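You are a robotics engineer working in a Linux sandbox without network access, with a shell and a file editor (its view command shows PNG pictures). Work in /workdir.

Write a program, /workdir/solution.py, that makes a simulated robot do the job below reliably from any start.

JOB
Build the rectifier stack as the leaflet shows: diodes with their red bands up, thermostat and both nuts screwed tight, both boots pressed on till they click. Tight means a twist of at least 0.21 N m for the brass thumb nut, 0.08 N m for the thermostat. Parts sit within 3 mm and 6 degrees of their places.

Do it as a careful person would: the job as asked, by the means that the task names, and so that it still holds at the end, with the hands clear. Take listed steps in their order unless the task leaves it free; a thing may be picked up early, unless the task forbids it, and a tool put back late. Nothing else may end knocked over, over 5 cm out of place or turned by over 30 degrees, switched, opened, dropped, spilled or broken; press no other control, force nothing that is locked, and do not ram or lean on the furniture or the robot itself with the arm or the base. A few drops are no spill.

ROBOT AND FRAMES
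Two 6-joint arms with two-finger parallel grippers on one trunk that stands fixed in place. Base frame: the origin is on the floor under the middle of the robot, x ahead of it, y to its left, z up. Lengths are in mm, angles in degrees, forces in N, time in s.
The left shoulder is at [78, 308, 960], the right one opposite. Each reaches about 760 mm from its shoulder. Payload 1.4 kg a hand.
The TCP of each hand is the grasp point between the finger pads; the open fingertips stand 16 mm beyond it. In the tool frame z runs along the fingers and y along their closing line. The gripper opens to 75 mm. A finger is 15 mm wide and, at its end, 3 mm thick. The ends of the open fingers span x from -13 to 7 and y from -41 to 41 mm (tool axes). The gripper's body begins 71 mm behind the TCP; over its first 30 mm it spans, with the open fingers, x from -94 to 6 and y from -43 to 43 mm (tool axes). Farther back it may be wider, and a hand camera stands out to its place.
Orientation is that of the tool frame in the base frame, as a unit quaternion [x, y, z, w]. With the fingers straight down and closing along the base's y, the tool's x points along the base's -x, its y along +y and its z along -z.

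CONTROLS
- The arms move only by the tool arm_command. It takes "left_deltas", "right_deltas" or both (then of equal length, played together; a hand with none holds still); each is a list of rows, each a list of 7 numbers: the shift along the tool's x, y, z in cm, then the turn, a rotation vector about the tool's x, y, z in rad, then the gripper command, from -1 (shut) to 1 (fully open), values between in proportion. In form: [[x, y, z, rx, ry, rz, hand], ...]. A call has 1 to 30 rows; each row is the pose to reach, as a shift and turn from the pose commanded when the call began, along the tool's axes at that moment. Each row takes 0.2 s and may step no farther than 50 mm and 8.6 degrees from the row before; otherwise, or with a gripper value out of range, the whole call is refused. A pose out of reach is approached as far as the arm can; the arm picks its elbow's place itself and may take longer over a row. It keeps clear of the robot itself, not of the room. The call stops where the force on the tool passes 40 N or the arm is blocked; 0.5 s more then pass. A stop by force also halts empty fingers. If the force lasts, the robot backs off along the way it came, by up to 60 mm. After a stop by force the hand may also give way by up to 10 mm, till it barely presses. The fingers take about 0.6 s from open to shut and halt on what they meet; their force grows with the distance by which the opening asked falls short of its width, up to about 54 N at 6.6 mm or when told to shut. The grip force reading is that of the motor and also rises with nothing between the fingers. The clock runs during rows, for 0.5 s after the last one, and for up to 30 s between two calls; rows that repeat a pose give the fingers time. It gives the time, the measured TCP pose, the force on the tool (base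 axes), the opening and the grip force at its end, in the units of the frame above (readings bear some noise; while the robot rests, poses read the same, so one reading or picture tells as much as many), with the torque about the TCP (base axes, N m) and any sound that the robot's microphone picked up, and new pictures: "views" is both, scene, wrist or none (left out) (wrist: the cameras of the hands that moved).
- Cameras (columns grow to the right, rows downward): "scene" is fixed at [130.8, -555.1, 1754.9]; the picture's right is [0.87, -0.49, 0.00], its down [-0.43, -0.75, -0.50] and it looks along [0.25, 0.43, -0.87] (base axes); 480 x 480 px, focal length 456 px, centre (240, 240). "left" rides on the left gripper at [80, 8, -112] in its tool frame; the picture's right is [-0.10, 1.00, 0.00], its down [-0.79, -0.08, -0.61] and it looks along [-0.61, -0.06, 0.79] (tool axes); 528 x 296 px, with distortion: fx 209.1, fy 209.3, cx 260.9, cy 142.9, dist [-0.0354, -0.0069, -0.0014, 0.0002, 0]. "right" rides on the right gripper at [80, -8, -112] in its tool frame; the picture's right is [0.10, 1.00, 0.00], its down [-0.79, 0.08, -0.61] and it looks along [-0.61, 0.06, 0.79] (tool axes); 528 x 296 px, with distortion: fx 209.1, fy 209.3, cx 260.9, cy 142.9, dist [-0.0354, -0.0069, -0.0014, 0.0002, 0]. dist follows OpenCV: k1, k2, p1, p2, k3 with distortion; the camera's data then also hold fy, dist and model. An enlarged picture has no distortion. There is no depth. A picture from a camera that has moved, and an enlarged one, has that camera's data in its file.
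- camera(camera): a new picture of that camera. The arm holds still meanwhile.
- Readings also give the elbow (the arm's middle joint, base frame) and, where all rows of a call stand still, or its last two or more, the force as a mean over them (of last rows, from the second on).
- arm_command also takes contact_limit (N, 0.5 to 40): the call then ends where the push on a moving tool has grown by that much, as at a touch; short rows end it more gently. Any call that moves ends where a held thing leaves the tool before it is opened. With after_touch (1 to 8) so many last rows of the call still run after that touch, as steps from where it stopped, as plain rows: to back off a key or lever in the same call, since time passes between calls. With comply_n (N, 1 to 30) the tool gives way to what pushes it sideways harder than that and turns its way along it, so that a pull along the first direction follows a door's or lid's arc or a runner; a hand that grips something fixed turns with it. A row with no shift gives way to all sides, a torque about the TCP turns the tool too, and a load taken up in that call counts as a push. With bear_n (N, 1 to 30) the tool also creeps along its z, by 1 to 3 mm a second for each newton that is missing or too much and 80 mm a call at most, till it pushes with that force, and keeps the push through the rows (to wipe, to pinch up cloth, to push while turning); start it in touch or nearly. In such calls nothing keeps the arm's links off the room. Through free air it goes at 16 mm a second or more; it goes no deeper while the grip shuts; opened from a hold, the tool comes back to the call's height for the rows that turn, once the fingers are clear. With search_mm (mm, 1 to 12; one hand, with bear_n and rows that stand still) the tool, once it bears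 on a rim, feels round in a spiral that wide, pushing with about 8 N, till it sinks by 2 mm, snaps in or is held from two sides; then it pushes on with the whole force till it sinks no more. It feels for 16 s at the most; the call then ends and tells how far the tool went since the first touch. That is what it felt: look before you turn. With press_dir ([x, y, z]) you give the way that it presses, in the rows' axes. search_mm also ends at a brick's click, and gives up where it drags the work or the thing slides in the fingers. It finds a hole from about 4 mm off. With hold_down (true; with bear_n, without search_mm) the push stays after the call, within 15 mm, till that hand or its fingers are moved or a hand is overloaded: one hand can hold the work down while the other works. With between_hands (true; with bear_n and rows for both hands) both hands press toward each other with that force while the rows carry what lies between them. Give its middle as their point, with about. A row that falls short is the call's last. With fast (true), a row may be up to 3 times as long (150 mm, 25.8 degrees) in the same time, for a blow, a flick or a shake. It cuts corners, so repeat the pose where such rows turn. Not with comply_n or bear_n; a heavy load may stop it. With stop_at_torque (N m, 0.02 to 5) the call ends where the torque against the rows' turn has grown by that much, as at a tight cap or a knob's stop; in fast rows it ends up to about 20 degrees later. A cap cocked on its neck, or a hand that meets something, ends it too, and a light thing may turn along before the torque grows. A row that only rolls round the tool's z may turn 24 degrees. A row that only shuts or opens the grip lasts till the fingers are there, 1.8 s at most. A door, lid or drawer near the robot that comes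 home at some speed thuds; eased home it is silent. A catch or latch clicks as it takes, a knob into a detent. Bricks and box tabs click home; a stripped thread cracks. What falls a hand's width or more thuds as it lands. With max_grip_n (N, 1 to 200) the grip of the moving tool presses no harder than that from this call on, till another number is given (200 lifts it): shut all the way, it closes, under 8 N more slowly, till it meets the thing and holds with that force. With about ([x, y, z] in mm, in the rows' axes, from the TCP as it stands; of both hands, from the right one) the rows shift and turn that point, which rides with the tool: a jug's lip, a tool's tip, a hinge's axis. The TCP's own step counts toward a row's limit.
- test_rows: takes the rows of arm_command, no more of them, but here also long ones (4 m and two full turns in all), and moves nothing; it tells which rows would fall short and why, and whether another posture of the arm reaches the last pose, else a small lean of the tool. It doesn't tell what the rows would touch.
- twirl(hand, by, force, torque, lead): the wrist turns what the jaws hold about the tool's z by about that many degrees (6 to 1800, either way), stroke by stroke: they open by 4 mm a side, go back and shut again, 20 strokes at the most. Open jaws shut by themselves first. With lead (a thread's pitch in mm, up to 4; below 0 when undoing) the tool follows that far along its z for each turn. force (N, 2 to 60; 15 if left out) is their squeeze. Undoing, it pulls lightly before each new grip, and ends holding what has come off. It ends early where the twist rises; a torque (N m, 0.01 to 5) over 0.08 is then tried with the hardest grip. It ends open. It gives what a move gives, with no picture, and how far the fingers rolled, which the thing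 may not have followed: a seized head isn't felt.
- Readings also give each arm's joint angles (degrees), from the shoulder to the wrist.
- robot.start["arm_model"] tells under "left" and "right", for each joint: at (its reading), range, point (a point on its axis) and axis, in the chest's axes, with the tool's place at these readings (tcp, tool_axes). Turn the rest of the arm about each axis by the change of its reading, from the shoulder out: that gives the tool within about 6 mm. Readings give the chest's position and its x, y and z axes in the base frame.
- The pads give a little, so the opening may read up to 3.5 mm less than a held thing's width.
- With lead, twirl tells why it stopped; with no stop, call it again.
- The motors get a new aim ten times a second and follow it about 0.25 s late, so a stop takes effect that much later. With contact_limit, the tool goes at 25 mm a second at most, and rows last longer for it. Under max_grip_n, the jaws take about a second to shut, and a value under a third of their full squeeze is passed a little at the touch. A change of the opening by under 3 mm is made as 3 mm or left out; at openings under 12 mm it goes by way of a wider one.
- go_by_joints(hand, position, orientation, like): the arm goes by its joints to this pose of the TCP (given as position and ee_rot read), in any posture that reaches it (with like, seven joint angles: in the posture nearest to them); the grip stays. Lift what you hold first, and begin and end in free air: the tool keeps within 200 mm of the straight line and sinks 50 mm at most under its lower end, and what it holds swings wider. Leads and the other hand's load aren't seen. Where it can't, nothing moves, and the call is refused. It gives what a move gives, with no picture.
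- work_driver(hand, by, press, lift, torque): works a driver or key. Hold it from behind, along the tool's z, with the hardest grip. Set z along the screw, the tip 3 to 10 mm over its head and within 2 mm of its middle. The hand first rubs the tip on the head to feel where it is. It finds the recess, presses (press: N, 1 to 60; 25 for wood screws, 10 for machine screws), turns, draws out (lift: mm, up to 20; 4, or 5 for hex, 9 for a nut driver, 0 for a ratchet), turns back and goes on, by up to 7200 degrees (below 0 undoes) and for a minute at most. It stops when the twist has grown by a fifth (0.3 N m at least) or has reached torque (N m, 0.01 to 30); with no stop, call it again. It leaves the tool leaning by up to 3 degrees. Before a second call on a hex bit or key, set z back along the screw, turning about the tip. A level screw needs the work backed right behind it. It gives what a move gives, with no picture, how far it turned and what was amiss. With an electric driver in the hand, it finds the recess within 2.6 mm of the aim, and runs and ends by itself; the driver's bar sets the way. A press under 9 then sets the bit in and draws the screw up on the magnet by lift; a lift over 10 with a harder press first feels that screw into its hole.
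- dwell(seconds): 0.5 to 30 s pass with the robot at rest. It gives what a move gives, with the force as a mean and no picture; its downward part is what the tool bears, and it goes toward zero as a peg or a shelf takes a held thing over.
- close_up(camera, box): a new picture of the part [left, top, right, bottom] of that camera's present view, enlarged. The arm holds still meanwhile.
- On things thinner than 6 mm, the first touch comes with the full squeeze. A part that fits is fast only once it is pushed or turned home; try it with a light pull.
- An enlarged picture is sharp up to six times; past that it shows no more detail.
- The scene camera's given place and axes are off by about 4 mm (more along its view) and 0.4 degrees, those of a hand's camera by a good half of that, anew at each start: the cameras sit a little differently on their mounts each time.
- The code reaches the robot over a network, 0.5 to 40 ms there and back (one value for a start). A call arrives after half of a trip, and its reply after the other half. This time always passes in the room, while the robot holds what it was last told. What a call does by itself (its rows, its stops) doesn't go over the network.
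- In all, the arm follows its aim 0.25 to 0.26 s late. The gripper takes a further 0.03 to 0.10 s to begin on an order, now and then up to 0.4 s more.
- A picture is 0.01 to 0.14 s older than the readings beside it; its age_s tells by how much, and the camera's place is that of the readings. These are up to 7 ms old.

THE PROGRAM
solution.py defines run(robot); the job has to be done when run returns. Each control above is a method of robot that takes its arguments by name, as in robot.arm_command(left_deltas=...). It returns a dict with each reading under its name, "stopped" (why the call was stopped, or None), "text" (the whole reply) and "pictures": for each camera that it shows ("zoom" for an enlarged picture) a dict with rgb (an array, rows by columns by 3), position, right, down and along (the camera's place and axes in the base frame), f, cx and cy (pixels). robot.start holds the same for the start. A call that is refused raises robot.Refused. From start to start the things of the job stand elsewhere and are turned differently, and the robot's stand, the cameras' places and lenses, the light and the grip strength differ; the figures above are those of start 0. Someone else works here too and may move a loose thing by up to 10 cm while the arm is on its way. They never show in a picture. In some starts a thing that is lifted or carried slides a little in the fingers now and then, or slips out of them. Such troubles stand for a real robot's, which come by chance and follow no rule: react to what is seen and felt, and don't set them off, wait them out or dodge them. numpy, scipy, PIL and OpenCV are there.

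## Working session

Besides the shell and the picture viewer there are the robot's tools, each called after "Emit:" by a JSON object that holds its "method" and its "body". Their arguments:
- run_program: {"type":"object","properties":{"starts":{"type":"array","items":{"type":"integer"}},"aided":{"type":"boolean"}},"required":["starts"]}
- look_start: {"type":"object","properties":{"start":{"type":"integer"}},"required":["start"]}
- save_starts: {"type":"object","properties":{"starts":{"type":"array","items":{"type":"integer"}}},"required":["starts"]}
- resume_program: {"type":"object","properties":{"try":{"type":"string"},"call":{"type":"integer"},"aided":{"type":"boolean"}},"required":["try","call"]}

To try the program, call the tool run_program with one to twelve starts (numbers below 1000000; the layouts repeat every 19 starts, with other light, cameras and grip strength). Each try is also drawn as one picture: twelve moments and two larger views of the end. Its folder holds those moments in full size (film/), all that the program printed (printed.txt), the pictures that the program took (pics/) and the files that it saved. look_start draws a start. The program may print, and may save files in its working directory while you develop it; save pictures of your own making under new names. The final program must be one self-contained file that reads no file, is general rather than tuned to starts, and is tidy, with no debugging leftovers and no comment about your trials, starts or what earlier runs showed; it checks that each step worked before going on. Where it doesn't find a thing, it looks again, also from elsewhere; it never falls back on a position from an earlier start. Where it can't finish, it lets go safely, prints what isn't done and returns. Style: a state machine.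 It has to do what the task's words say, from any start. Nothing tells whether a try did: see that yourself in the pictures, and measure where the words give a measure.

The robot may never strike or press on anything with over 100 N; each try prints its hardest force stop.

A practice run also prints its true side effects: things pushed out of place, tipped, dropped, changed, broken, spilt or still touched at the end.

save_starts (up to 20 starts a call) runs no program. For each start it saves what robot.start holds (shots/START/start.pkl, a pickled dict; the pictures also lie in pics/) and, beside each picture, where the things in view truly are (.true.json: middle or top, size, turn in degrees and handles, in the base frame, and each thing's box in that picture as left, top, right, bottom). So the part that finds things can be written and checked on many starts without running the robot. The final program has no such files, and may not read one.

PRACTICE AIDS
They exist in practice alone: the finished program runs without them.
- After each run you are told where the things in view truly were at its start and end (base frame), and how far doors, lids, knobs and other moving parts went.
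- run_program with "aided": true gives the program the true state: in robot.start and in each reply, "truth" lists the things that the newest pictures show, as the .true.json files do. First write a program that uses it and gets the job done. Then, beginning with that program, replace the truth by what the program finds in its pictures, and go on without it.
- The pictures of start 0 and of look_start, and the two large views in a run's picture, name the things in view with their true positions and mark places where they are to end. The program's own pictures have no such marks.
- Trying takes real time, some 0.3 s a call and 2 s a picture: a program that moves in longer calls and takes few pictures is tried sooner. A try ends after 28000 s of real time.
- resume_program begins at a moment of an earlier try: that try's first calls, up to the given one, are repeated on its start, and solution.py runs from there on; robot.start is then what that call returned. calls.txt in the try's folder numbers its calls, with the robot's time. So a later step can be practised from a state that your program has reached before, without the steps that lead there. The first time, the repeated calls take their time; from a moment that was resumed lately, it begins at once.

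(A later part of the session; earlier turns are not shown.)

View /tmp/a.png

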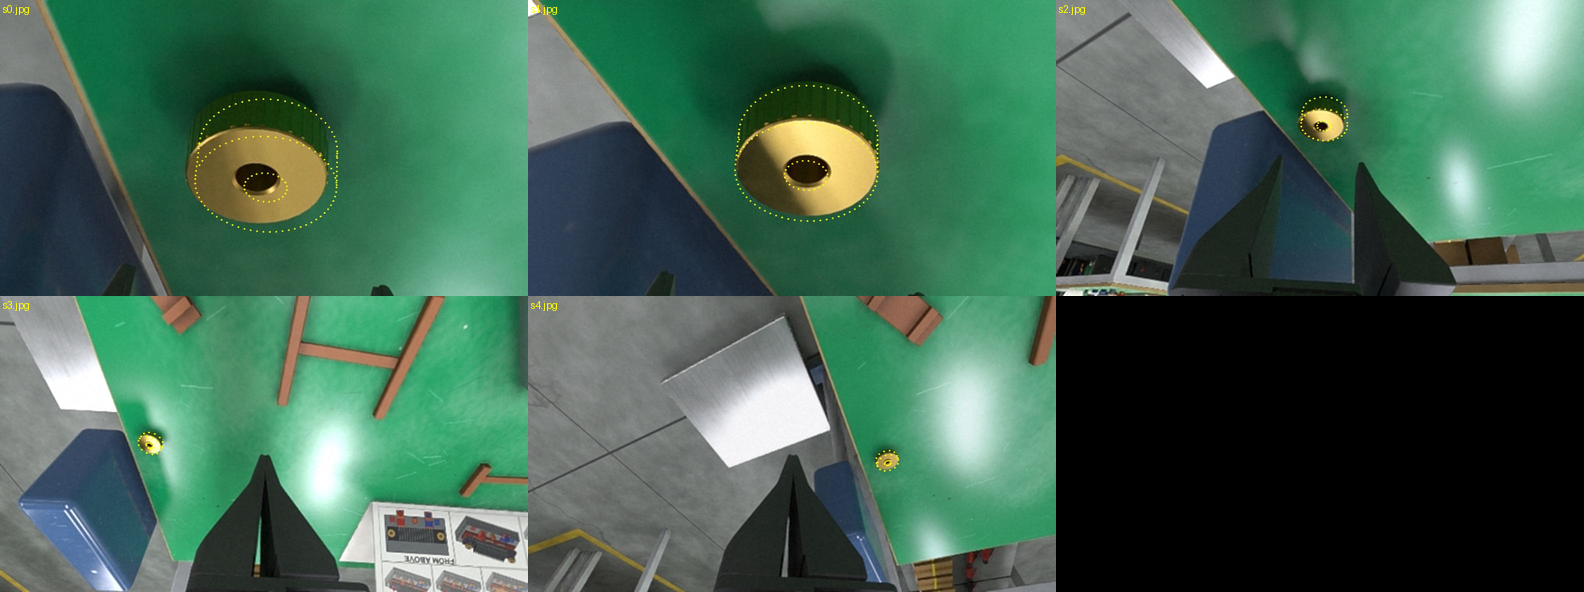

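```bash
cd /workdir/dev; wc -l *.py | tail -40; cat plan.py
```

```text
    38 t2.py
     5 t3.py
     6 t4.py
    36 t5.py
    25 t6.py
     9 t_base.py
    20 t_body.py
    14 t_body2.py
    14 t_body3.py
    19 t_body4.py
    68 t_dims.py
    19 t_find.py
    37 t_fric.py
    22 t_fuse.py
    19 t_hand.py
    16 t_kin.py
    17 t_lag.py
    22 t_lay.py
    13 t_m2.py
    13 t_map.py
    21 t_mat.py
    36 t_plan.py
    18 t_rib.py
    25 t_tint.py
    16 taps.py
   110 trace.py
    16 x1.py
    16 x10.py
    19 x11.py
    28 x12.py
    22 x2.py
    14 x3.py
    19 x4.py
    15 x5.py
    49 x6.py
    42 x7.py
    24 x8.py
    17 x9.py
   113 xlib.py
  7824 total

# ------------------------------------------------------------------ grasps

HOVER = 38.0
STIFF = unit([-44, 0, -250])
SIGHT = unit([-80, 0, 128])
LEVEL_VIEW_COST = {THERMOSTAT: 14, SLEEVE: 14, COLLAR: 14, WASHER: 14, NUT: 14, BLUE_BOOT: 10, RED_BOOT: 10, DIODE: 2}
PAD_END = np.array([[6.5, 0, 16], [-5.5, 0, 16]])


class Grip:
    """A family of grasps of one width: tool poses in the part's frame, and their costs."""

    def __init__(self, width, room, poses, costs=0.0, carries=True, sink=0.0, builds=True, play=0.0):
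        self.width, self.opening, self.carries = width, min(width + play + 2 * room, FULL_GAP), carries
        self.poses = np.array(poses)
        self.costs = np.broadcast_to(costs, len(self.poses))
        self.sink, self.builds, self.play = sink, builds and carries, play


def round_grip(radius, *holds):
    """Across a round part, from all round in a plane through its axis.

    Each hold is a height on the axis and how far the fingertips reach past it; the first is the best.
    """
    turns = [tool_rot(0, a) for a in np.radians(np.arange(-180, 180, 5))]
    poses = [pose(R, (0, 0, z) - R @ (0.5, 0, 16 - past)) for z, past in holds for R in turns]
    return Grip(2 * radius, 7, poses, np.repeat(1.5 * np.arange(len(holds)), len(turns)))


def pinch(x, y, floor, heading, lean):
    """The pose with the lowest corner of the fingertips over a point and at the height `floor`."""
    R = tool_rot(np.radians(heading), np.radians(lean))
    contact = R @ (0.5 + 4.5 * np.clip(lean / 25, -1, 1), 0, 16)
    return pose(R, (x - contact[0], y - contact[1], floor - (PAD_END @ R.T)[:, 2].min()))


def flat_grip(radius, floor):
    return spread_grip(2 * radius, 6, [(0, 0, 0, 0)], floor, range(-20, 60, 5), 0)


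def spread_grip(width, room, places, floor, leans, cost, carries=True):
    """Pinches at (x, y, heading, cost) with each of the leans."""
    poses = [pinch(x, y, floor, heading, lean) for x, y, heading, _ in places for lean in leans]
    return Grip(width, room, poses, np.repeat([cost + place[3] for place in places], len(leans)), carries, max(-floor, 0))


def strip_grips(width, middle, free, headings, floors):
    """Across a long part: near its middle to carry it, farther out only to drag it."""
    near = [(middle + dx, 0, h, (1.5 * dx / free) ** 2) for dx in np.linspace(-1.5, 1.5, 7) * free for h in headings]
    far = [(x, 0, h, 0) for x in (-104, -85, -55, -30, 30, 55, 85, 104) for h in headings]
    return [spread_grip(width, 7, near, floor, range(-20, 55, 5), cost) for floor, cost in floors] + [
        spread_grip(width, 7, far, floors[0][0], range(0, 55, 5), 1, False)]


def tilted_grip(width, top):
    """Across a tall block with one finger low on its side and the other just below its top edge."""
    poses, costs = [], []
    for roll in np.radians((-22, -17, -11, 11, 17, 22)):
        for lean in np.radians(range(0, 50, 5)):
            R = rot_x(roll) @ tool_rot(0, lean)
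            low = PAD_END[(PAD_END @ R.T)[:, 2].argmin()]
            for x in (-12, 0, 12):
                poses.append(pose(R, np.array([x, 0, top / 2]) - R @ low))
                costs.append(1 + (roll / 0.25) ** 2 + (x / 14) ** 2)
    return Grip(width + 3, 7, poses, costs, builds=False)


def endwise_grip(length, radius):
    """From end to end of a round part that lies on its side."""
    turns = [rot_x(np.pi / 2) @ rot_x(roll) @ rot_z(yaw) @ tool_rot(0, np.radians(1))
             for roll in np.radians((-15, 0, 15)) for yaw in (0, np.pi)]
    return Grip(length, 9, [pose(R, (0, 0, length / 2) - R @ (0.5, 0, 19 - 0.75 * radius)) for R in turns], 3, builds=False)


def bar_grips(x):
    tab = [(x, y, h, -y / 20) for y in (-38, -55) for h in (90, -90)]
    return strip_grips(50, 0.15 * x, 14, (0, 180), ((0.2, 3), (-3, 1), (-6, 0))) + [
        spread_grip(30, 6, tab, floor, range(0, 55, 5), cost, False) for floor, cost in ((0.2, 3), (-4, 2))]


FINGERTIP = Grip(0, 0, [], carries=False)
GRIPS = {
    LOWER_BAR: bar_grips(-TAB_X),
    UPPER_BAR: bar_grips(TAB_X),
    LOCATOR: strip_grips(54, 0, 40, (0,), ((0.6, 1), (-4, 0))) + [
        spread_grip(11, 9, [(s * DIODE_PITCH / 2, 0, 90, 0) for s in (-1, 1)], floor, range(20, 65, 5), cost)
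        for floor, cost in ((0.6, 5), (-4, 4))],
    COOLER: strip_grips(54, 0, 16, (0,), ((2, 0),)) + [
        tilted_grip(54, 34),
        spread_grip(8.2, 5, [(s * 108.3, 0, 90, 0) for s in (-1, 1)], 4.8, range(10, 56, 3), 1, False)],
    DIODE: [round_grip(21, (16.5, 6.5), (17, 4))],
    SLEEVE: [round_grip(7, (26, 7), (29, 4))],
    COLLAR: [flat_grip(14, 0.8)],
    WASHER: [flat_grip(12, 0.2)],
    NUT: [round_grip(14.4, (9, 6), (9.5, 4))],
    THERMOSTAT: [round_grip(11, (14.6, 8), (14.6, 5)), endwise_grip(27, 11)],
    BLUE_BOOT: [round_grip(9.5, (13, 7.5), (13, 5)), endwise_grip(23, 9.5)],
    RED_BOOT: [round_grip(9.5, (13, 7.5), (13, 5)), endwise_grip(23, 9.5)],
}


def spins(kind):
    """The turns about a part's own axis that leave it the same."""
    count = 24 if kind.radius else 2 if kind in (LOCATOR, COOLER) else 1
    return np.array([pose(rot_z(2 * np.pi * k / count)) for k in range(count)])


# ---------------------------------------------------------------- the table

ON_RESTS = (LOWER_BAR, UPPER_BAR, LOCATOR, WASHER)
FREE_REACH = 590.0


def drawn_in(arm, way, balls):
    """The same way, but with the hand's and its load's balls kept near while the arm swings round: tall things stand farther out."""
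    outer = (reach(arm.hand, apply_all(way, balls[:, :3])) + balls[:, 3]).max(1)
    outward = (way[:, :3, 3] - arm_base(arm.hand)) * (1, 1, 0) / reach(arm.hand, way[:, :3, 3])[:, None]
    limit = max(FREE_REACH, *outer[[0, -1]]) if np.linalg.norm(outward[-1] - outward[0]) < 0.12 else FREE_REACH
    inner = [way[0], *shifted(way, -np.maximum(outer - limit, 0)[:, None] * outward), way[-1]]
    return np.array([blend(A, B, t) for A, B in zip(inner, inner[1:]) for t in np.arange(0, apart(A, B)[0], 25) / max(apart(A, B)[0], 1)]
                    + inner[-1:])


def outline_of_largest(mask):
    """The convex cover of a mask's largest broad patch."""
    broad = cv2.morphologyEx(mask.astype(np.uint8), cv2.MORPH_OPEN, np.ones((9, 9)))
    patches = cv2.findContours(broad, cv2.RETR_EXTERNAL, cv2.CHAIN_APPROX_SIMPLE)[0]
    if not patches:
        raise Trouble('the table was not made out')
    return cv2.fillConvexPoly(np.zeros_like(broad), cv2.convexHull(max(patches, key=cv2.contourArea)), 1) > 0


def cells_at(table, pts):
    """The values of a map of the table at some points."""
    j, i = np.moveaxis(np.round((pts[..., :2] - MAP_LOW) / MAP_CELL).astype(int), -1, 0)
    return table[np.clip(i, 0, len(table) - 1), np.clip(j, 0, table.shape[1] - 1)]


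class Scene:
    """The known parts, and a map of how far each place is from anything else on the mat."""

    def __init__(self):
        self.things, self.mat, self.open_mat = [], None, None

    def of(self, kind):
        return [thing for thing in self.things if thing.kind is kind]

    @property
    def base(self):
        return self.of(BASE)[0]

    @property
    def loose(self):
        return [thing for thing in self.things if thing.kind in LOOSE_KINDS and not thing.built]

    def floors(self):
        """The heights on the stack at which a fallen part can come to lie."""
        built = sorted((thing for thing in self.things if thing.built and thing.kind.radius is None), key=lambda thing: thing.T[2, 3])
        return [TABLE_Z + PLATE_Z] + [top.T[2, 3] + box[5] for top in built[-1:] for box in top.kind.shape.boxes[:1 + (top.kind is COOLER)]]

    def add_washer_rest(self):
        """The washers lie side by side on the two ribs of a rest, which the fingers have to keep off."""
        washers = [thing.T[:3, 3] for thing in self.of(WASHER) if thing.on_rib]
        if len(washers) == 2 and abs(np.linalg.norm(washers[1] - washers[0]) - 2 * RIB_X) < 6:
            x, y, _ = washers[1] - washers[0]
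            rest = Thing(WASHER_REST, pose(rot_z(np.arctan2(y, x)), np.r_[np.mean(washers, 0)[:2], TABLE_Z]))
            self.things = [thing for thing in self.things if thing.kind is not WASHER_REST] + [rest]

    def rests_under(self, thing):
        return [rest for rest in self.of(WASHER_REST) if thing.on_rib and rest.beside(thing.middle) < 0]

    def others(self, *skip):
        """What can hide a part from a camera, as (shape, pose)."""
        return [(thing.kind.shape, thing.T) for thing in self.things if thing not in skip] + [(DECK, np.eye(4))]

    def move_base(self, T):
        for thing in self.things:
            if thing.built:
                thing.T = T @ thing.place
        self.base.T = T

    def outline_mat(self, views):
        self.mat = outline_of_largest(Chart(views, MAP_LOW, MAP_HIGH, MAP_CELL).layer('green', 0) > 0.35)

    def on_mat(self, point):
        return cells_at(self.mat, point + circle(20, 0)).any()

    def map_mat(self, views):
        masks = [view.blocked for view in views]
        for view in views:
            cover = view.blocked.astype(np.uint8)
            for thing in self.things:
                for hull in thing.kind.shape.hulls():
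                    px, depth = view.project(apply(thing.T, hull))
                    if depth.min() > 30:
                        outline = cv2.convexHull(np.clip(px, -4000, 4000).round().astype(np.int32))
                        cv2.fillConvexPoly(cover, outline, 1)
                        cv2.polylines(cover, [outline], True, 1, int(10 * view.f / depth.mean()) + 1)
            view.blocked = cover > 0
        chart = Chart(views, MAP_LOW, MAP_HIGH, MAP_CELL)
        seen = chart.layer(None, 8) > 0.004
        taken = seen & (chart.layer('mat', 8) < 0.3) | ~self.mat
        for view, mask in zip(views, masks):
            view.blocked = mask
        cells = np.stack(np.meshgrid(*(MAP_LOW[k] + MAP_CELL * np.arange(chart.size[k]) for k in (0, 1)), 0), -1)[:, :, 0]
        for thing in self.things:
            if thing.kind in ON_RESTS and not thing.built:
                taken |= ~seen & (thing.beside(cells) < 8)
        taken[[0, -1]], taken[:, [0, -1]] = True, True
        self.open_mat = MAP_CELL * cv2.distanceTransform((~taken).astype(np.uint8), cv2.DIST_L2, 5)

    def mat_room(self, pts):
        return cells_at(self.open_mat, pts)

    def clearance(self, pts, radii, skip, far=12.0):
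        """How far balls are from the table and the parts, up to `far`."""
        radii = np.broadcast_to(radii, pts.shape[:-1])
        room = np.minimum(pts[..., 2] - radii - TABLE_Z, far)
        for things, top in (([self.base], STUD_TOP), ([t for t in self.things if t.kind is not BASE], None)):
            things = [thing for thing in things if thing not in skip]
            top = TABLE_Z + top if top else max([thing.corners[:, 2].max() for thing in things], default=0)
            low = pts[..., 2] - radii < top + far
            p, r, least = pts[low], radii[low], room[low]
            for thing in things:
                corners = thing.corners
                a, b = corners.min(0) - far, corners.max(0) + far
                near = np.flatnonzero((p[:, 0] + r > a[0]) & (p[:, 0] - r < b[0]) & (p[:, 1] + r > a[1]) & (p[:, 1] - r < b[1]))
                least[near] = np.minimum(least[near], thing.clearance(p[near]) - r[near])
            room[low] = least
        return room

    def floor_room(self, pts, skip):
        """How far places on the table are from the parts and, unless they are as high as the rests, from anything else."""
        room = np.where(pts[..., 2] > TABLE_Z + REST_Z - 4, 99, self.mat_room(pts))
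        for thing in self.things:
            if thing not in skip and not thing.built:
                room = np.minimum(room, thing.beside(pts))
        return room

    def hand_cost(self, arm, tools, opening, skip, lift=HOVER, easy_lean=28):
        """What speaks against the hand being at each of the tool poses; infinite where it can't be."""
        cost = np.full(tools.shape[:-2], np.inf)
        askew = np.abs(tools[..., 2, 1]) * (opening > 0)
        ok = (tools[..., 2, 2] < -0.25) & (askew < 0.4)
        above = shifted(tools[ok], lift * UP + 10 * AHEAD * (tools[ok][:, :1, 3] < 230))
        spare = np.minimum(arm.model.slack(tools[ok], opening), arm.model.slack(above, opening))
        ok[ok] = spare > 1
        T, spare = tools[ok], spare[spare > 1]
        balls = hand_balls(arm.hand, opening)
        tips = balls[:, 2] > 0
        rooms = np.zeros((len(T), 4))
        for k in range(0, len(T), 3000):
            pts = apply_all(T[k:k + 3000], balls[:, :3])
            room = self.clearance(pts, balls[:, 3], skip)
            low = np.where(pts[:, tips, 2] < TABLE_Z + 14, self.mat_room(pts[:, tips]), 12)
            low = np.minimum(low + 2, self.clearance(pts[:, tips] + 5 * UP, balls[tips, 3], skip))
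            camera = np.where(pts[:, -1, 2] < TABLE_Z + 30, self.mat_room(pts[:, -1]), 20)
            rooms[k:k + 3000] = np.c_[room[:, tips].min(1), room[:, ~tips].min(1), low.min(1), camera]
        lean = np.degrees(np.arccos(np.clip(T[:, 2, :3] @ STIFF, -1, 1)))
        cost[ok] = np.where((rooms[:, 0] > -0.6) & (rooms[:, 1] > 2.5), 0, np.inf) + (lean / easy_lean) ** 2 + 10 * askew[ok] ** 2 \
            + 3 * ramp(spare, 16, 0) ** 2 + 0.3 * ramp(spare, 50, 0) + 3 * ramp(rooms[:, 1], 10, 2) ** 2 + 4 * ramp(rooms[:, 2], 5, 0) \
            + 8 * ramp(rooms[:, 3], 18, 8)
        for other in arm.shunned:
            cost[ok] += 5 * np.exp(-((T - other)[:, :2, 3] ** 2).sum(1) / 1600 - ((T - other)[:, :3, :3] ** 2).sum((1, 2)) / 0.4)
        return cost

    def route(self, arm, tool, load=None):
        """Commands that go up, across and down to a pose, clear of everything."""
        opening = max(arm.gap, arm.opening)
        balls = hand_balls(arm.hand, opening)
        if load:
            outline = np.r_[footprint(load.kind), np.vstack(load.kind.shape.hulls())]
            balls = np.r_[balls, np.c_[apply(arm.hold, outline), np.zeros(len(outline))]]
        way = drawn_in(arm, arm.arc(tool, int(np.clip(max(np.divide(apart(arm.aim, tool), (15, 6))), 4, 40))), balls)
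        rises = np.arange(0, 200, 10.0)
        pts = apply_all(way, balls[:, :3])[:, None] + rises[:, None, None] * UP
        room = self.clearance(pts, balls[:, 3], [load], 20.0).min(2)
        if room[:, 0].min() > min(room[0, 0], room[-1, 0], 18) - 1 > 5 and apart(way[0], tool)[0] < 120 \
< truncated lines 321-417 >
...balls[:, 3]).min(1) > 1.5


def unlike(tools, other):
    """How much grasps differ from another in where the fingertips come down; 1 is a clear difference."""
    shift = (tools - other)[..., :3, 3] + 16 * (tools - other)[..., :3, 2]
    turn = np.linalg.norm(np.cross(tools[..., :3, 1], other[:3, 1]), axis=-1)
    lean = np.linalg.norm((tools - other)[..., :3, 2], axis=-1)
    return np.sqrt((shift ** 2).sum(-1) / 100 + (turn / 0.4) ** 2 + (lean / 0.9) ** 2)


def plan_move(scene, arms, thing, goal, lift=HOVER, keep_clear=(), banned=(), stir=0):
    """The first move of the cheapest way to bring a part to the goal pose, or with no goal out of the way.

    Grasps like the banned ones cost more; `stir` adds that much chance to the costs of the places to put it down.
    """
    kind = thing.kind
    options = [(arm, grip) for arm in arms for grip in GRIPS[kind]]
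    owner = [(arm, grip, G) for arm, grip in options for G in grip.poses]
    extra = np.concatenate([np.where(fits_part(arm, kind, grip), grip.costs, np.inf) for arm, grip in options])
    aslant = np.array([not grip.builds or kind.radius is None and grip.width < 50 for _, grip, _ in owner])
    carries = np.array([grip.carries for _, grip, _ in owner])

    def costs(poses, rise=HOVER, putting=True, easy_lean=28):
        """Cost by pose, grasp and spin. Fingers that stand beyond the part's underside let go that much higher."""
        frames = (np.array(poses)[:, None] @ spins(kind))[:, None]
        return np.concatenate([scene.hand_cost(arm, shifted(frames @ grip.poses[:, None], putting * grip.sink * UP),
                                               grip.opening, [thing], rise, easy_lean) for arm, grip in options], 1)

    picks = costs([thing.T], putting=False)[0] + extra[:, None]
    tools = (thing.T @ spins(kind)) @ np.array([G for _, _, G in owner])[:, None]
    for rest in scene.rests_under(thing):
        picks += 40 * ramp(np.abs(tools[..., :3, 1] @ rest.T[:3, 1]), 0.3, 0.9) ** 2
    picks += 5 * sum(np.exp(-unlike(tools, T) ** 2) for T in banned) ** 1.5
    pick = picks.min(1)

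    def move(g, target, purpose, cost):
        return Move(*owner[g][:2], tools[g, picks[g].argmin()], target, purpose, cost)

    best = None
    if not np.isfinite(pick).any():
        return best
    if goal is not None:
        level = 2 * ramp(np.array([G[2, :3] @ SIGHT for _, _, G in owner]), -0.55, 0.05) * LEVEL_VIEW_COST.get(kind, 7)
        finish = np.where(carries, costs([goal], lift, True, 20)[0].min(1) + np.where(aslant, 20, 0) + level, np.inf)
        g = (pick + finish).argmin()
        if np.isfinite(pick[g] + finish[g]):
            best = move(g, goal, 'build', pick[g] + finish[g])
            if best.cost < 8:
                return best
    poses, prices = relay_poses(scene, thing, keep_clear)
    relays = len(poses)
    if kind.radius is None:
        poses += drag_poses(scene, thing)
    if not poses:
        return best
    table = np.vstack([costs(poses[k:k + 12]).min(2) for k in range(0, len(poses), 12)])
    regrasp = np.where([grip.sink > 0 for _, grip, _ in owner], np.inf, extra)
    prices = np.r_[prices, np.ones(len(poses) - relays)] + 4 + stir * np.random.default_rng(stir).random(len(poses))
    onward = np.zeros(len(poses))
    if goal is not None:
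        rest = finish
        for _ in range(3):
            onward = (table + regrasp + rest).min(1)
            rest = np.minimum(finish, np.where(carries, (table + (prices + onward)[:, None])[:relays].min(0, initial=np.inf), np.inf))
    onward[relays:] = np.minimum(onward, np.min(reaches(np.array(poses)[:, :3, 3]), 0) / 5)[relays:]
    total = pick + table + (prices + onward)[:, None]
    total[:relays, ~carries] = np.inf
    p, g = np.unravel_index(total.argmin(), total.shape)
    if np.isfinite(total[p, g]) and (best is None or total[p, g] < best.cost):
        best = move(g, poses[p], 'relay' if p < relays else 'drag', total[p, g])
    return best


def plan_draw(scene, arm, thing, grip, tools, costs, purpose):
    """The moves that draw a part toward an arm from the best of some tool poses."""
    costs = costs + scene.hand_cost(arm, tools, grip.opening, [thing], 25)
    tool, moves = tools[costs.argmin()], []
    for target in drag_poses(scene, thing) if np.isfinite(costs.min()) else ():
        shift = target[:3, 3] - thing.T[:3, 3]
        gain = reach(arm.hand, thing.middle) - reach(arm.hand, thing.middle + shift)
        if gain > 0.7 * np.linalg.norm(shift) and np.linalg.norm(shift) < 110:
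            way = scene.hand_cost(arm, shifted(tool, np.outer((0.33, 0.67, 1), shift)), grip.opening, [thing], 25)
            moves.append(Move(arm, grip, tool, target, purpose, costs.min() - gain / 10 + way.max() / 2))
    return moves


def cheapest(moves):
    return min((move for move in moves if np.isfinite(move.cost)), key=lambda move: move.cost, default=None)


def plan_pinch(scene, arms, thing):
    """How to draw a round part nearer, pinched in whichever way it lies; None if there is no way."""
    kind, moves = thing.kind, []
    if kind.radius is None:
        return None
    size = np.hypot(kind.radius, kind.height / 2 + 2) if thing.lying else kind.radius
    grip = Grip(2 * kind.radius, 6, [], carries=False, play=2 * (size - kind.radius))
    low, top = thing.corners[:, 2].min(), thing.corners[:, 2].max()
    shorts, highest = ((-6, -3, 0), low + kind.radius - 5) if thing.lying else ((-3, 0, 3), max(top - 10, low + 1))
    options = np.array(list(product(shorts, np.linspace(low + 0.8, highest, 6), range(-24, 25, 8), range(30, 68))))
    for arm in arms:
        out = unit((thing.middle - arm_base(arm.hand)) * (1, 1, 0))
        heading = np.degrees(np.arctan2(out[1], out[0]))
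        tools = np.array([pinch(*(thing.middle - short * out)[:2], floor, heading + turn, lean) for short, floor, turn, lean in options])
        costs = options[:, 0] + 4 * (options[:, 1] - low) / (top - low) + 3 * thing.lying * np.abs(tools[:, :3, 1] @ thing.T[:3, 2])
        moves += plan_draw(scene, arm, thing, grip, tools, costs, 'drag')
    return cheapest(moves)


def plan_rake(scene, arms, thing):
    """How to draw a part nearer with a fingertip on its top, or in a hole of it; None if there is no way."""
    if thing.kind.radius:
        spots = [np.r_[thing.middle[:2], thing.corners[:, 2].max() - 0.5]]
    else:
        spots = apply(thing.T, grid((-STUD_X, STUD_X), (0,), thing.kind.shape.boxes[0][5] - 1.5))
    moves = []
    for arm, spot in product(arms, spots):
        balls, out = hand_balls(arm.hand, 0), unit((spot - arm_base(arm.hand)) * (1, 1, 0))
        tools = pose(np.array([tool_rot(np.arctan2(out[1], out[0]) + turn, lean) @ rot_z(roll) for turn in (-0.25, 0, 0.25)
                               for lean in np.radians(range(20, 76, 3)) for roll in np.radians(range(-100, 101, 10))]))
        low = apply_all(tools, balls[:, :3])[..., 2] - balls[:, 3]
        tools[:, :3, 3] = spot + 3 * out - 16 * tools[:, :3, 2] * (1, 1, 0) - low[:, balls[:, 2] > 12].min(1)[:, None] * UP
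        clear = (thing.clearance(apply_all(tools, balls[:, :3])) - balls[:, 3])[:, balls[:, 2] < 0].min(1) > 0
        costs = np.where(clear, 20 * thing.lying * np.abs(tools[:, 2, 0]), np.inf)
        moves += plan_draw(scene, arm, thing, FINGERTIP, tools, costs, 'rake')
    return cheapest(moves)


def plan_strokes(scene, arms, thing, seated, opening):
    """An arm, a grasp of a screw at its seat, and how many degrees the hand can turn either way from there."""
    grip, best = GRIPS[thing.kind][0], (np.inf, None, None, 0)
    angles = np.arange(0, 360, 5)
    for arm in arms:
        for lean in (10, 0, 20):
            G = min(grip.poses, key=lambda G: apart(G, pose(tool_rot(0, np.radians(lean))))[1])
            tools = np.array([seated @ pose(rot_z(a)) @ G for a in np.radians(angles)])
            costs = np.where(arm.model.slack(tools) > 8, scene.hand_cost(arm, tools, opening, [thing]), np.inf)
            for half in range(4, 16):
                means = np.mean([np.roll(costs, k) for k in range(-half, half + 1)], 0) + 40 / half + abs(lean - 10) / 10
                if means.min() < best[0]:
                    best = (means.min(), arm, tools[means.argmin()], 5 * half)
    return best[1:]


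def plan_look(scene, arm, thing):
    """A tool pose over a part from which the camera sees much of it."""
    (x, y, _), height = thing.middle, thing.corners[:, 2].max() + (25 if thing.kind.radius else 70)
    tools = np.array([pinch(max(x, 200), y, height, heading, lean) for heading in range(0, 360, 15) for lean in (-35, -20, -5, 10)])
    costs = scene.hand_cost(arm, tools, FULL_GAP, [thing], 20)
    for k in np.flatnonzero(np.isfinite(costs)):
        view = View(arm.lens, tools[k] @ arm.model.mount)
        costs[k] += 15 * (hidden(view.eye, thing.corners, scene.others(thing)) | ~view.shows(thing.corners)).mean()
    return tools[costs.argmin()] if np.isfinite(costs).any() else arm.aim


def plan_press(scene, arms, thing):
    """An arm and the pose in which its shut fingertips touch the top of a part."""
    tools = np.array([thing.T @ pinch(0, 0, thing.kind.height, heading, lean) for heading in range(0, 360, 15) for lean in (0, 10, 20)])
    costs = np.array([scene.hand_cost(arm, shifted(tools, -8 * UP), 0, [thing], HOVER + 8, 8) for arm in arms])
    k, g = np.unravel_index(costs.argmin(), costs.shape)
    return (arms[k], tools[g]) if np.isfinite(costs[k, g]) else (None, None)


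# ------------------------------------------------------------------ the job


def seat(x=0.0, y=0.0, z=0.0):
    return pose(None, (x, y, PLATE_Z + z))


def on_studs(kind, z):
    return [(kind, seat(side * STUD_X, 0, z)) for side in (-1, 1)]


NUTS = on_studs(NUT, 49)
STEPS = ([(THERMOSTAT, seat(0, PIN_Y))] + on_studs(SLEEVE, 0) + [(LOWER_BAR, seat()), (LOCATOR, seat(z=4))]
         + [(DIODE, seat(k * DIODE_PITCH, 0, 4)) for k in (0, -1, 1)] + [(UPPER_BAR, seat(z=24)), (COOLER, seat(z=28))]
         + on_studs(COLLAR, 38) + on_studs(WASHER, 46) + NUTS + NUTS[:1]
         + [(BLUE_BOOT, seat(-TAB_X, POST_Y, 4)), (RED_BOOT, seat(TAB_X, POST_Y, 28))])


def entry_rise(kind, place):
    """How far above its place a part first meets what it goes over or into."""
    if kind is THERMOSTAT:
        return 8.0
    if kind is DIODE:
        return 6.0
    if kind in (BLUE_BOOT, RED_BOOT):
        return POST_TOP - 4
    return STUD_TOP - place[2, 3]


# ---------------------------------------------------------- towing the base

TRAIL = 260.0
BASE_RIM = np.r_[grid(np.linspace(-120, 120, 17), (-70, 70), 0), grid((-120, 120), np.linspace(-55, 55, 8), 0)]


def towed(T, side, shift):
    """The poses of the base while one stud is pulled along a line and the rest trails after it."""
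    stud, tail = apply(T, [(side * STUD_X, 0, 0), (side * (STUD_X - TRAIL), 0, 0)])
    count = int(np.linalg.norm(shift) / 15) + 1
    poses = []
    for _ in range(count):
        stud = stud + shift / count
        along = unit(stud - tail)
        tail = stud - TRAIL * along
        poses.append(pose(rot_z(np.arctan2(side * along[1], side * along[0])), stud - STUD_X * along))
    return poses


def far_approaches(scene, arms):
    """For each part that only a leaning hand gets at: the low balls of the hand in some grasps, and their costs."""
    found = []
    for thing in scene.loose:
        if min(reaches(thing.middle)) < 480 and thing.middle[0] > 230:
            continue
        balls, costs = [], []
        for arm in arms:
            for grip in GRIPS[thing.kind]:
                tools = (thing.T @ spins(thing.kind))[:, None] @ grip.poses[fits_part(arm, thing.kind, grip)]
                tools = tools.reshape(-1, 4, 4)
                cost = scene.hand_cost(arm, tools, grip.opening, scene.things) + (0 if grip.carries else 6)
                hand = hand_balls(arm.hand, grip.opening)
                hand = hand[(hand[:, 2] < -30) | (hand[:, 2] > 14)]
                for k in np.flatnonzero(cost < min(cost.min(initial=np.inf) + 5, 20))[::2]:
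                    balls.append(np.c_[apply(tools[k], hand[:, :3]), hand[:, 3]])
                    costs.append(cost[k])
        if costs:
            keep = np.linspace(0, len(costs) - 1, min(len(costs), 40)).astype(int)
            found.append((np.array(balls)[keep], np.array(costs)[keep] - min(costs)))
    return found


def reaches(point):
    return [reach(hand, point) for hand in SIDE]


def site_cost(T, approaches):
    """What speaks against building with the base at pose T."""
    cost = 0.0
    for x, y, weight in ((-STUD_X, 0, 1), (STUD_X, 0, 1), (0, PIN_Y, 0.5), (-TAB_X, POST_Y, 0.3), (TAB_X, POST_Y, 0.3)):
        point = apply(T, [x, y, 0])
        near, far = sorted(reaches(point))
        cost += weight * ((max(near - 455, 0) / 20) ** 2 + (max(far - 500, 0) / 60) ** 2 + (max(250 - point[0], 0) / 15) ** 2)
    for balls, costs in approaches:
        room = (BASE.shape.distance(apply(inv(T), balls[..., :3])) - balls[..., 3]).min(1)
        cost += min((costs + 3 * ramp(room, 25, 10) + 30 * ramp(room, 10, -5)).min(), 30)
    return cost


def plan_tow(scene, arms):
    """The first pull (stud, shift) toward a better site, the poses on the whole way there, and the parts in that way."""
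    base = scene.base
    approaches = far_approaches(scene, arms)
    small = [thing for thing in scene.loose if thing.kind.radius and thing.kind not in ON_RESTS]
    middles = np.array([thing.middle * (1, 1, 0) + (TABLE_Z + 20) * UP for thing in small]).reshape(-1, 3)
    sizes = np.array([np.hypot(thing.kind.radius, thing.lying * thing.kind.height / 2) for thing in small])
    gaps = BASE.shape.distance(apply(inv(base.T), middles)) - sizes
    best = (site_cost(base.T, approaches), None, [], [])
    for shift in grid(np.arange(-200, 1, 20), np.arange(-125, 126, 25), 0):
        for sides in ((1,), (-1,), (1, -1), (-1, 1)):
            if np.linalg.norm(shift) < 30:
                continue
            way = [base.T]
            for side in sides:
                way += towed(way[-1], side, shift + apply(base.T, [side * STUD_X, 0, 0]) - apply(way[-1], [side * STUD_X, 0, 0]))
            rim = apply_all(np.array(way), BASE_RIM).reshape(-1, 3)
            moved = base.beside(rim)
            room = scene.floor_room(rim[moved > 6], small + [base])
            if (room < np.minimum(0.25 * moved[moved > 6], 14)).any():
                continue
            left = BASE.shape.distance(apply_all(np.array([inv(T) for T in way]), middles)) - sizes
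            crowded = (left.min(0) < np.minimum(gaps - 4, 16)) | (left[-1] < np.minimum(gaps - 4, 28))
            cost = 1.5 * len(sides) + 2.0 * crowded.sum() + np.linalg.norm(shift) / 200
            if cost < best[0]:
                cost += site_cost(way[-1], approaches)
            if cost < best[0]:
                best = (cost, (sides[0], shift), way, [thing for thing, yes in zip(small, crowded) if yes])
    return best[1:]
```

```bash
cd /workdir/dev; sed -n 262,365p plan.py
```

```text
            + 3 * ramp(spare, 16, 0) ** 2 + 0.3 * ramp(spare, 50, 0) + 3 * ramp(rooms[:, 1], 10, 2) ** 2 + 4 * ramp(rooms[:, 2], 5, 0) \
            + 8 * ramp(rooms[:, 3], 18, 8)
        for other in arm.shunned:
            cost[ok] += 5 * np.exp(-((T - other)[:, :2, 3] ** 2).sum(1) / 1600 - ((T - other)[:, :3, :3] ** 2).sum((1, 2)) / 0.4)
        return cost

    def route(self, arm, tool, load=None):
        """Commands that go up, across and down to a pose, clear of everything."""
        opening = max(arm.gap, arm.opening)
        balls = hand_balls(arm.hand, opening)
        if load:
            outline = np.r_[footprint(load.kind), np.vstack(load.kind.shape.hulls())]
            balls = np.r_[balls, np.c_[apply(arm.hold, outline), np.zeros(len(outline))]]
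        way = drawn_in(arm, arm.arc(tool, int(np.clip(max(np.divide(apart(arm.aim, tool), (15, 6))), 4, 40))), balls)
        rises = np.arange(0, 200, 10.0)
        pts = apply_all(way, balls[:, :3])[:, None] + rises[:, None, None] * UP
        room = self.clearance(pts, balls[:, 3], [load], 20.0).min(2)
        if room[:, 0].min() > min(room[0, 0], room[-1, 0], 18) - 1 > 5 and apart(way[0], tool)[0] < 120 \
                and arm.model.slack(way, opening).min() > 0:
            return arm.rows(way, 20)
        blocked = (room < 18) | ((pts[..., 2] - balls[:, 3]).min(2) < TABLE_Z + 45)
        rise = np.where(blocked, rises + 10, 0).max(1)
        rise = np.max([rise[np.clip(np.arange(len(way)) + k, 0, len(way) - 1)] - 4 * abs(k) for k in range(-8, 9)], 0)

        def lifted(T, height):
            T = shifted(T, height * UP)
            inward = unit((arm_base(arm.hand) - T[:3, 3]) * (1, 1, 0))
            options = np.array([shifted(T, d * toward) for d in range(0, 150, 5) for toward in (inward, AHEAD)])
            fine = arm.model.slack(options, opening) > 0.5
            if load:
                fine &= PLATFORM.distance(apply_all(options, balls[:, :3])).min(1) > 12
            return options[np.argmax(fine)]

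        up, down = ([lifted(way[k], h) for h in np.linspace(0, rise[k], 6)] for k in (0, -1))
        across = [lifted(T, h) for T, h in zip(way, rise)]
        return arm.rows(up, 18) + arm.rows(across, 25 if load else 38) + arm.rows([across[-1]] + down[:0:-1] + [tool], 16)


# -------------------------------------------------------------- planning


class Move:
    """One grasp and carry: with which arm and grip, from which tool pose, and where the part goes."""

    def __init__(self, arm, grip, tool, target, purpose, cost):
        self.arm, self.grip, self.tool, self.target, self.purpose, self.cost = arm, grip, tool, target, purpose, cost


def footprint(kind):
    """Points that cover a part as seen from above."""
    if kind.radius:
        return np.vstack(kind.shape.hulls())
    return np.vstack([grid(np.arange(b[0], b[3] + 1, (b[3] - b[0]) / np.ceil((b[3] - b[0]) / 12)),
                           np.linspace(b[1], b[4], int((b[4] - b[1]) / 12) + 2), 0) for b in kind.shape.boxes])


def postures(kind):
    """The ways in which a part is put down on the table, about the origin."""
    if kind.radius is None:
        return [pose(rot_z(a)) for a in np.arange(24 // len(spins(kind))) * np.pi / 12]
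    lying = [look.rest for look in kind.looks if look.rest[2, 2] < 0.5]
    return [np.eye(4)] + [pose(rot_z(a)) @ rest for rest in lying for a in np.arange(8) * np.pi / 4]


def relay_poses(scene, thing, keep_clear=()):
    """Free places, well spread, where the part can be put down for a new grasp, and their costs."""
    kind = thing.kind
    step = 20 if kind.radius else 25
    spots = grid(np.arange(230, 640, step), np.arange(-560, 561, step), TABLE_Z)
    room = scene.floor_room(spots, [thing])
    for other in keep_clear:
        room = np.minimum(room, other.beside(spots))
    poses, costs = [], []
    if kind.radius:
        chosen = []
        for k in np.argsort(-np.minimum(room, 70), kind='stable'):
            if room[k] > kind.radius + 22 and all(np.linalg.norm(spots[k] - spots[j]) > 75 for j in chosen):
                chosen.append(k)
        for k in chosen:
            poses += [shifted(T, spots[k]) for T in postures(kind)]
            costs += [ramp(room[k] - kind.radius, 50, 20)] * len(postures(kind))
        return poses, costs
    spots = spots[room > 36]
    for T in postures(kind):
        fit = scene.floor_room(apply(T, footprint(kind)) + spots[:, None], [thing]).min(1)
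        chosen = []
        for k in np.argsort(-fit):
            if fit[k] > 10 and all(np.linalg.norm(spots[k] - spots[j]) > 70 for j in chosen):
                chosen.append(k)
        poses += [shifted(T, spots[k]) for k in chosen]
        costs += [1.5 * ramp(fit[k], 30, 10) for k in chosen]
    return poses, costs


def drag_poses(scene, thing):
    """Where a part gets to when it is slid straight over free table."""
    pts = apply(thing.T, footprint(thing.kind))
    poses = []
    for a in np.radians(np.arange(90, 271, 15)):
        for distance in range(10, 130, 10):
            shift = distance * np.array([np.cos(a), np.sin(a), 0])
            fresh = thing.beside(pts + shift) > 14
            if (scene.floor_room(pts + shift, [thing])[fresh] < 4).any():
                break
```

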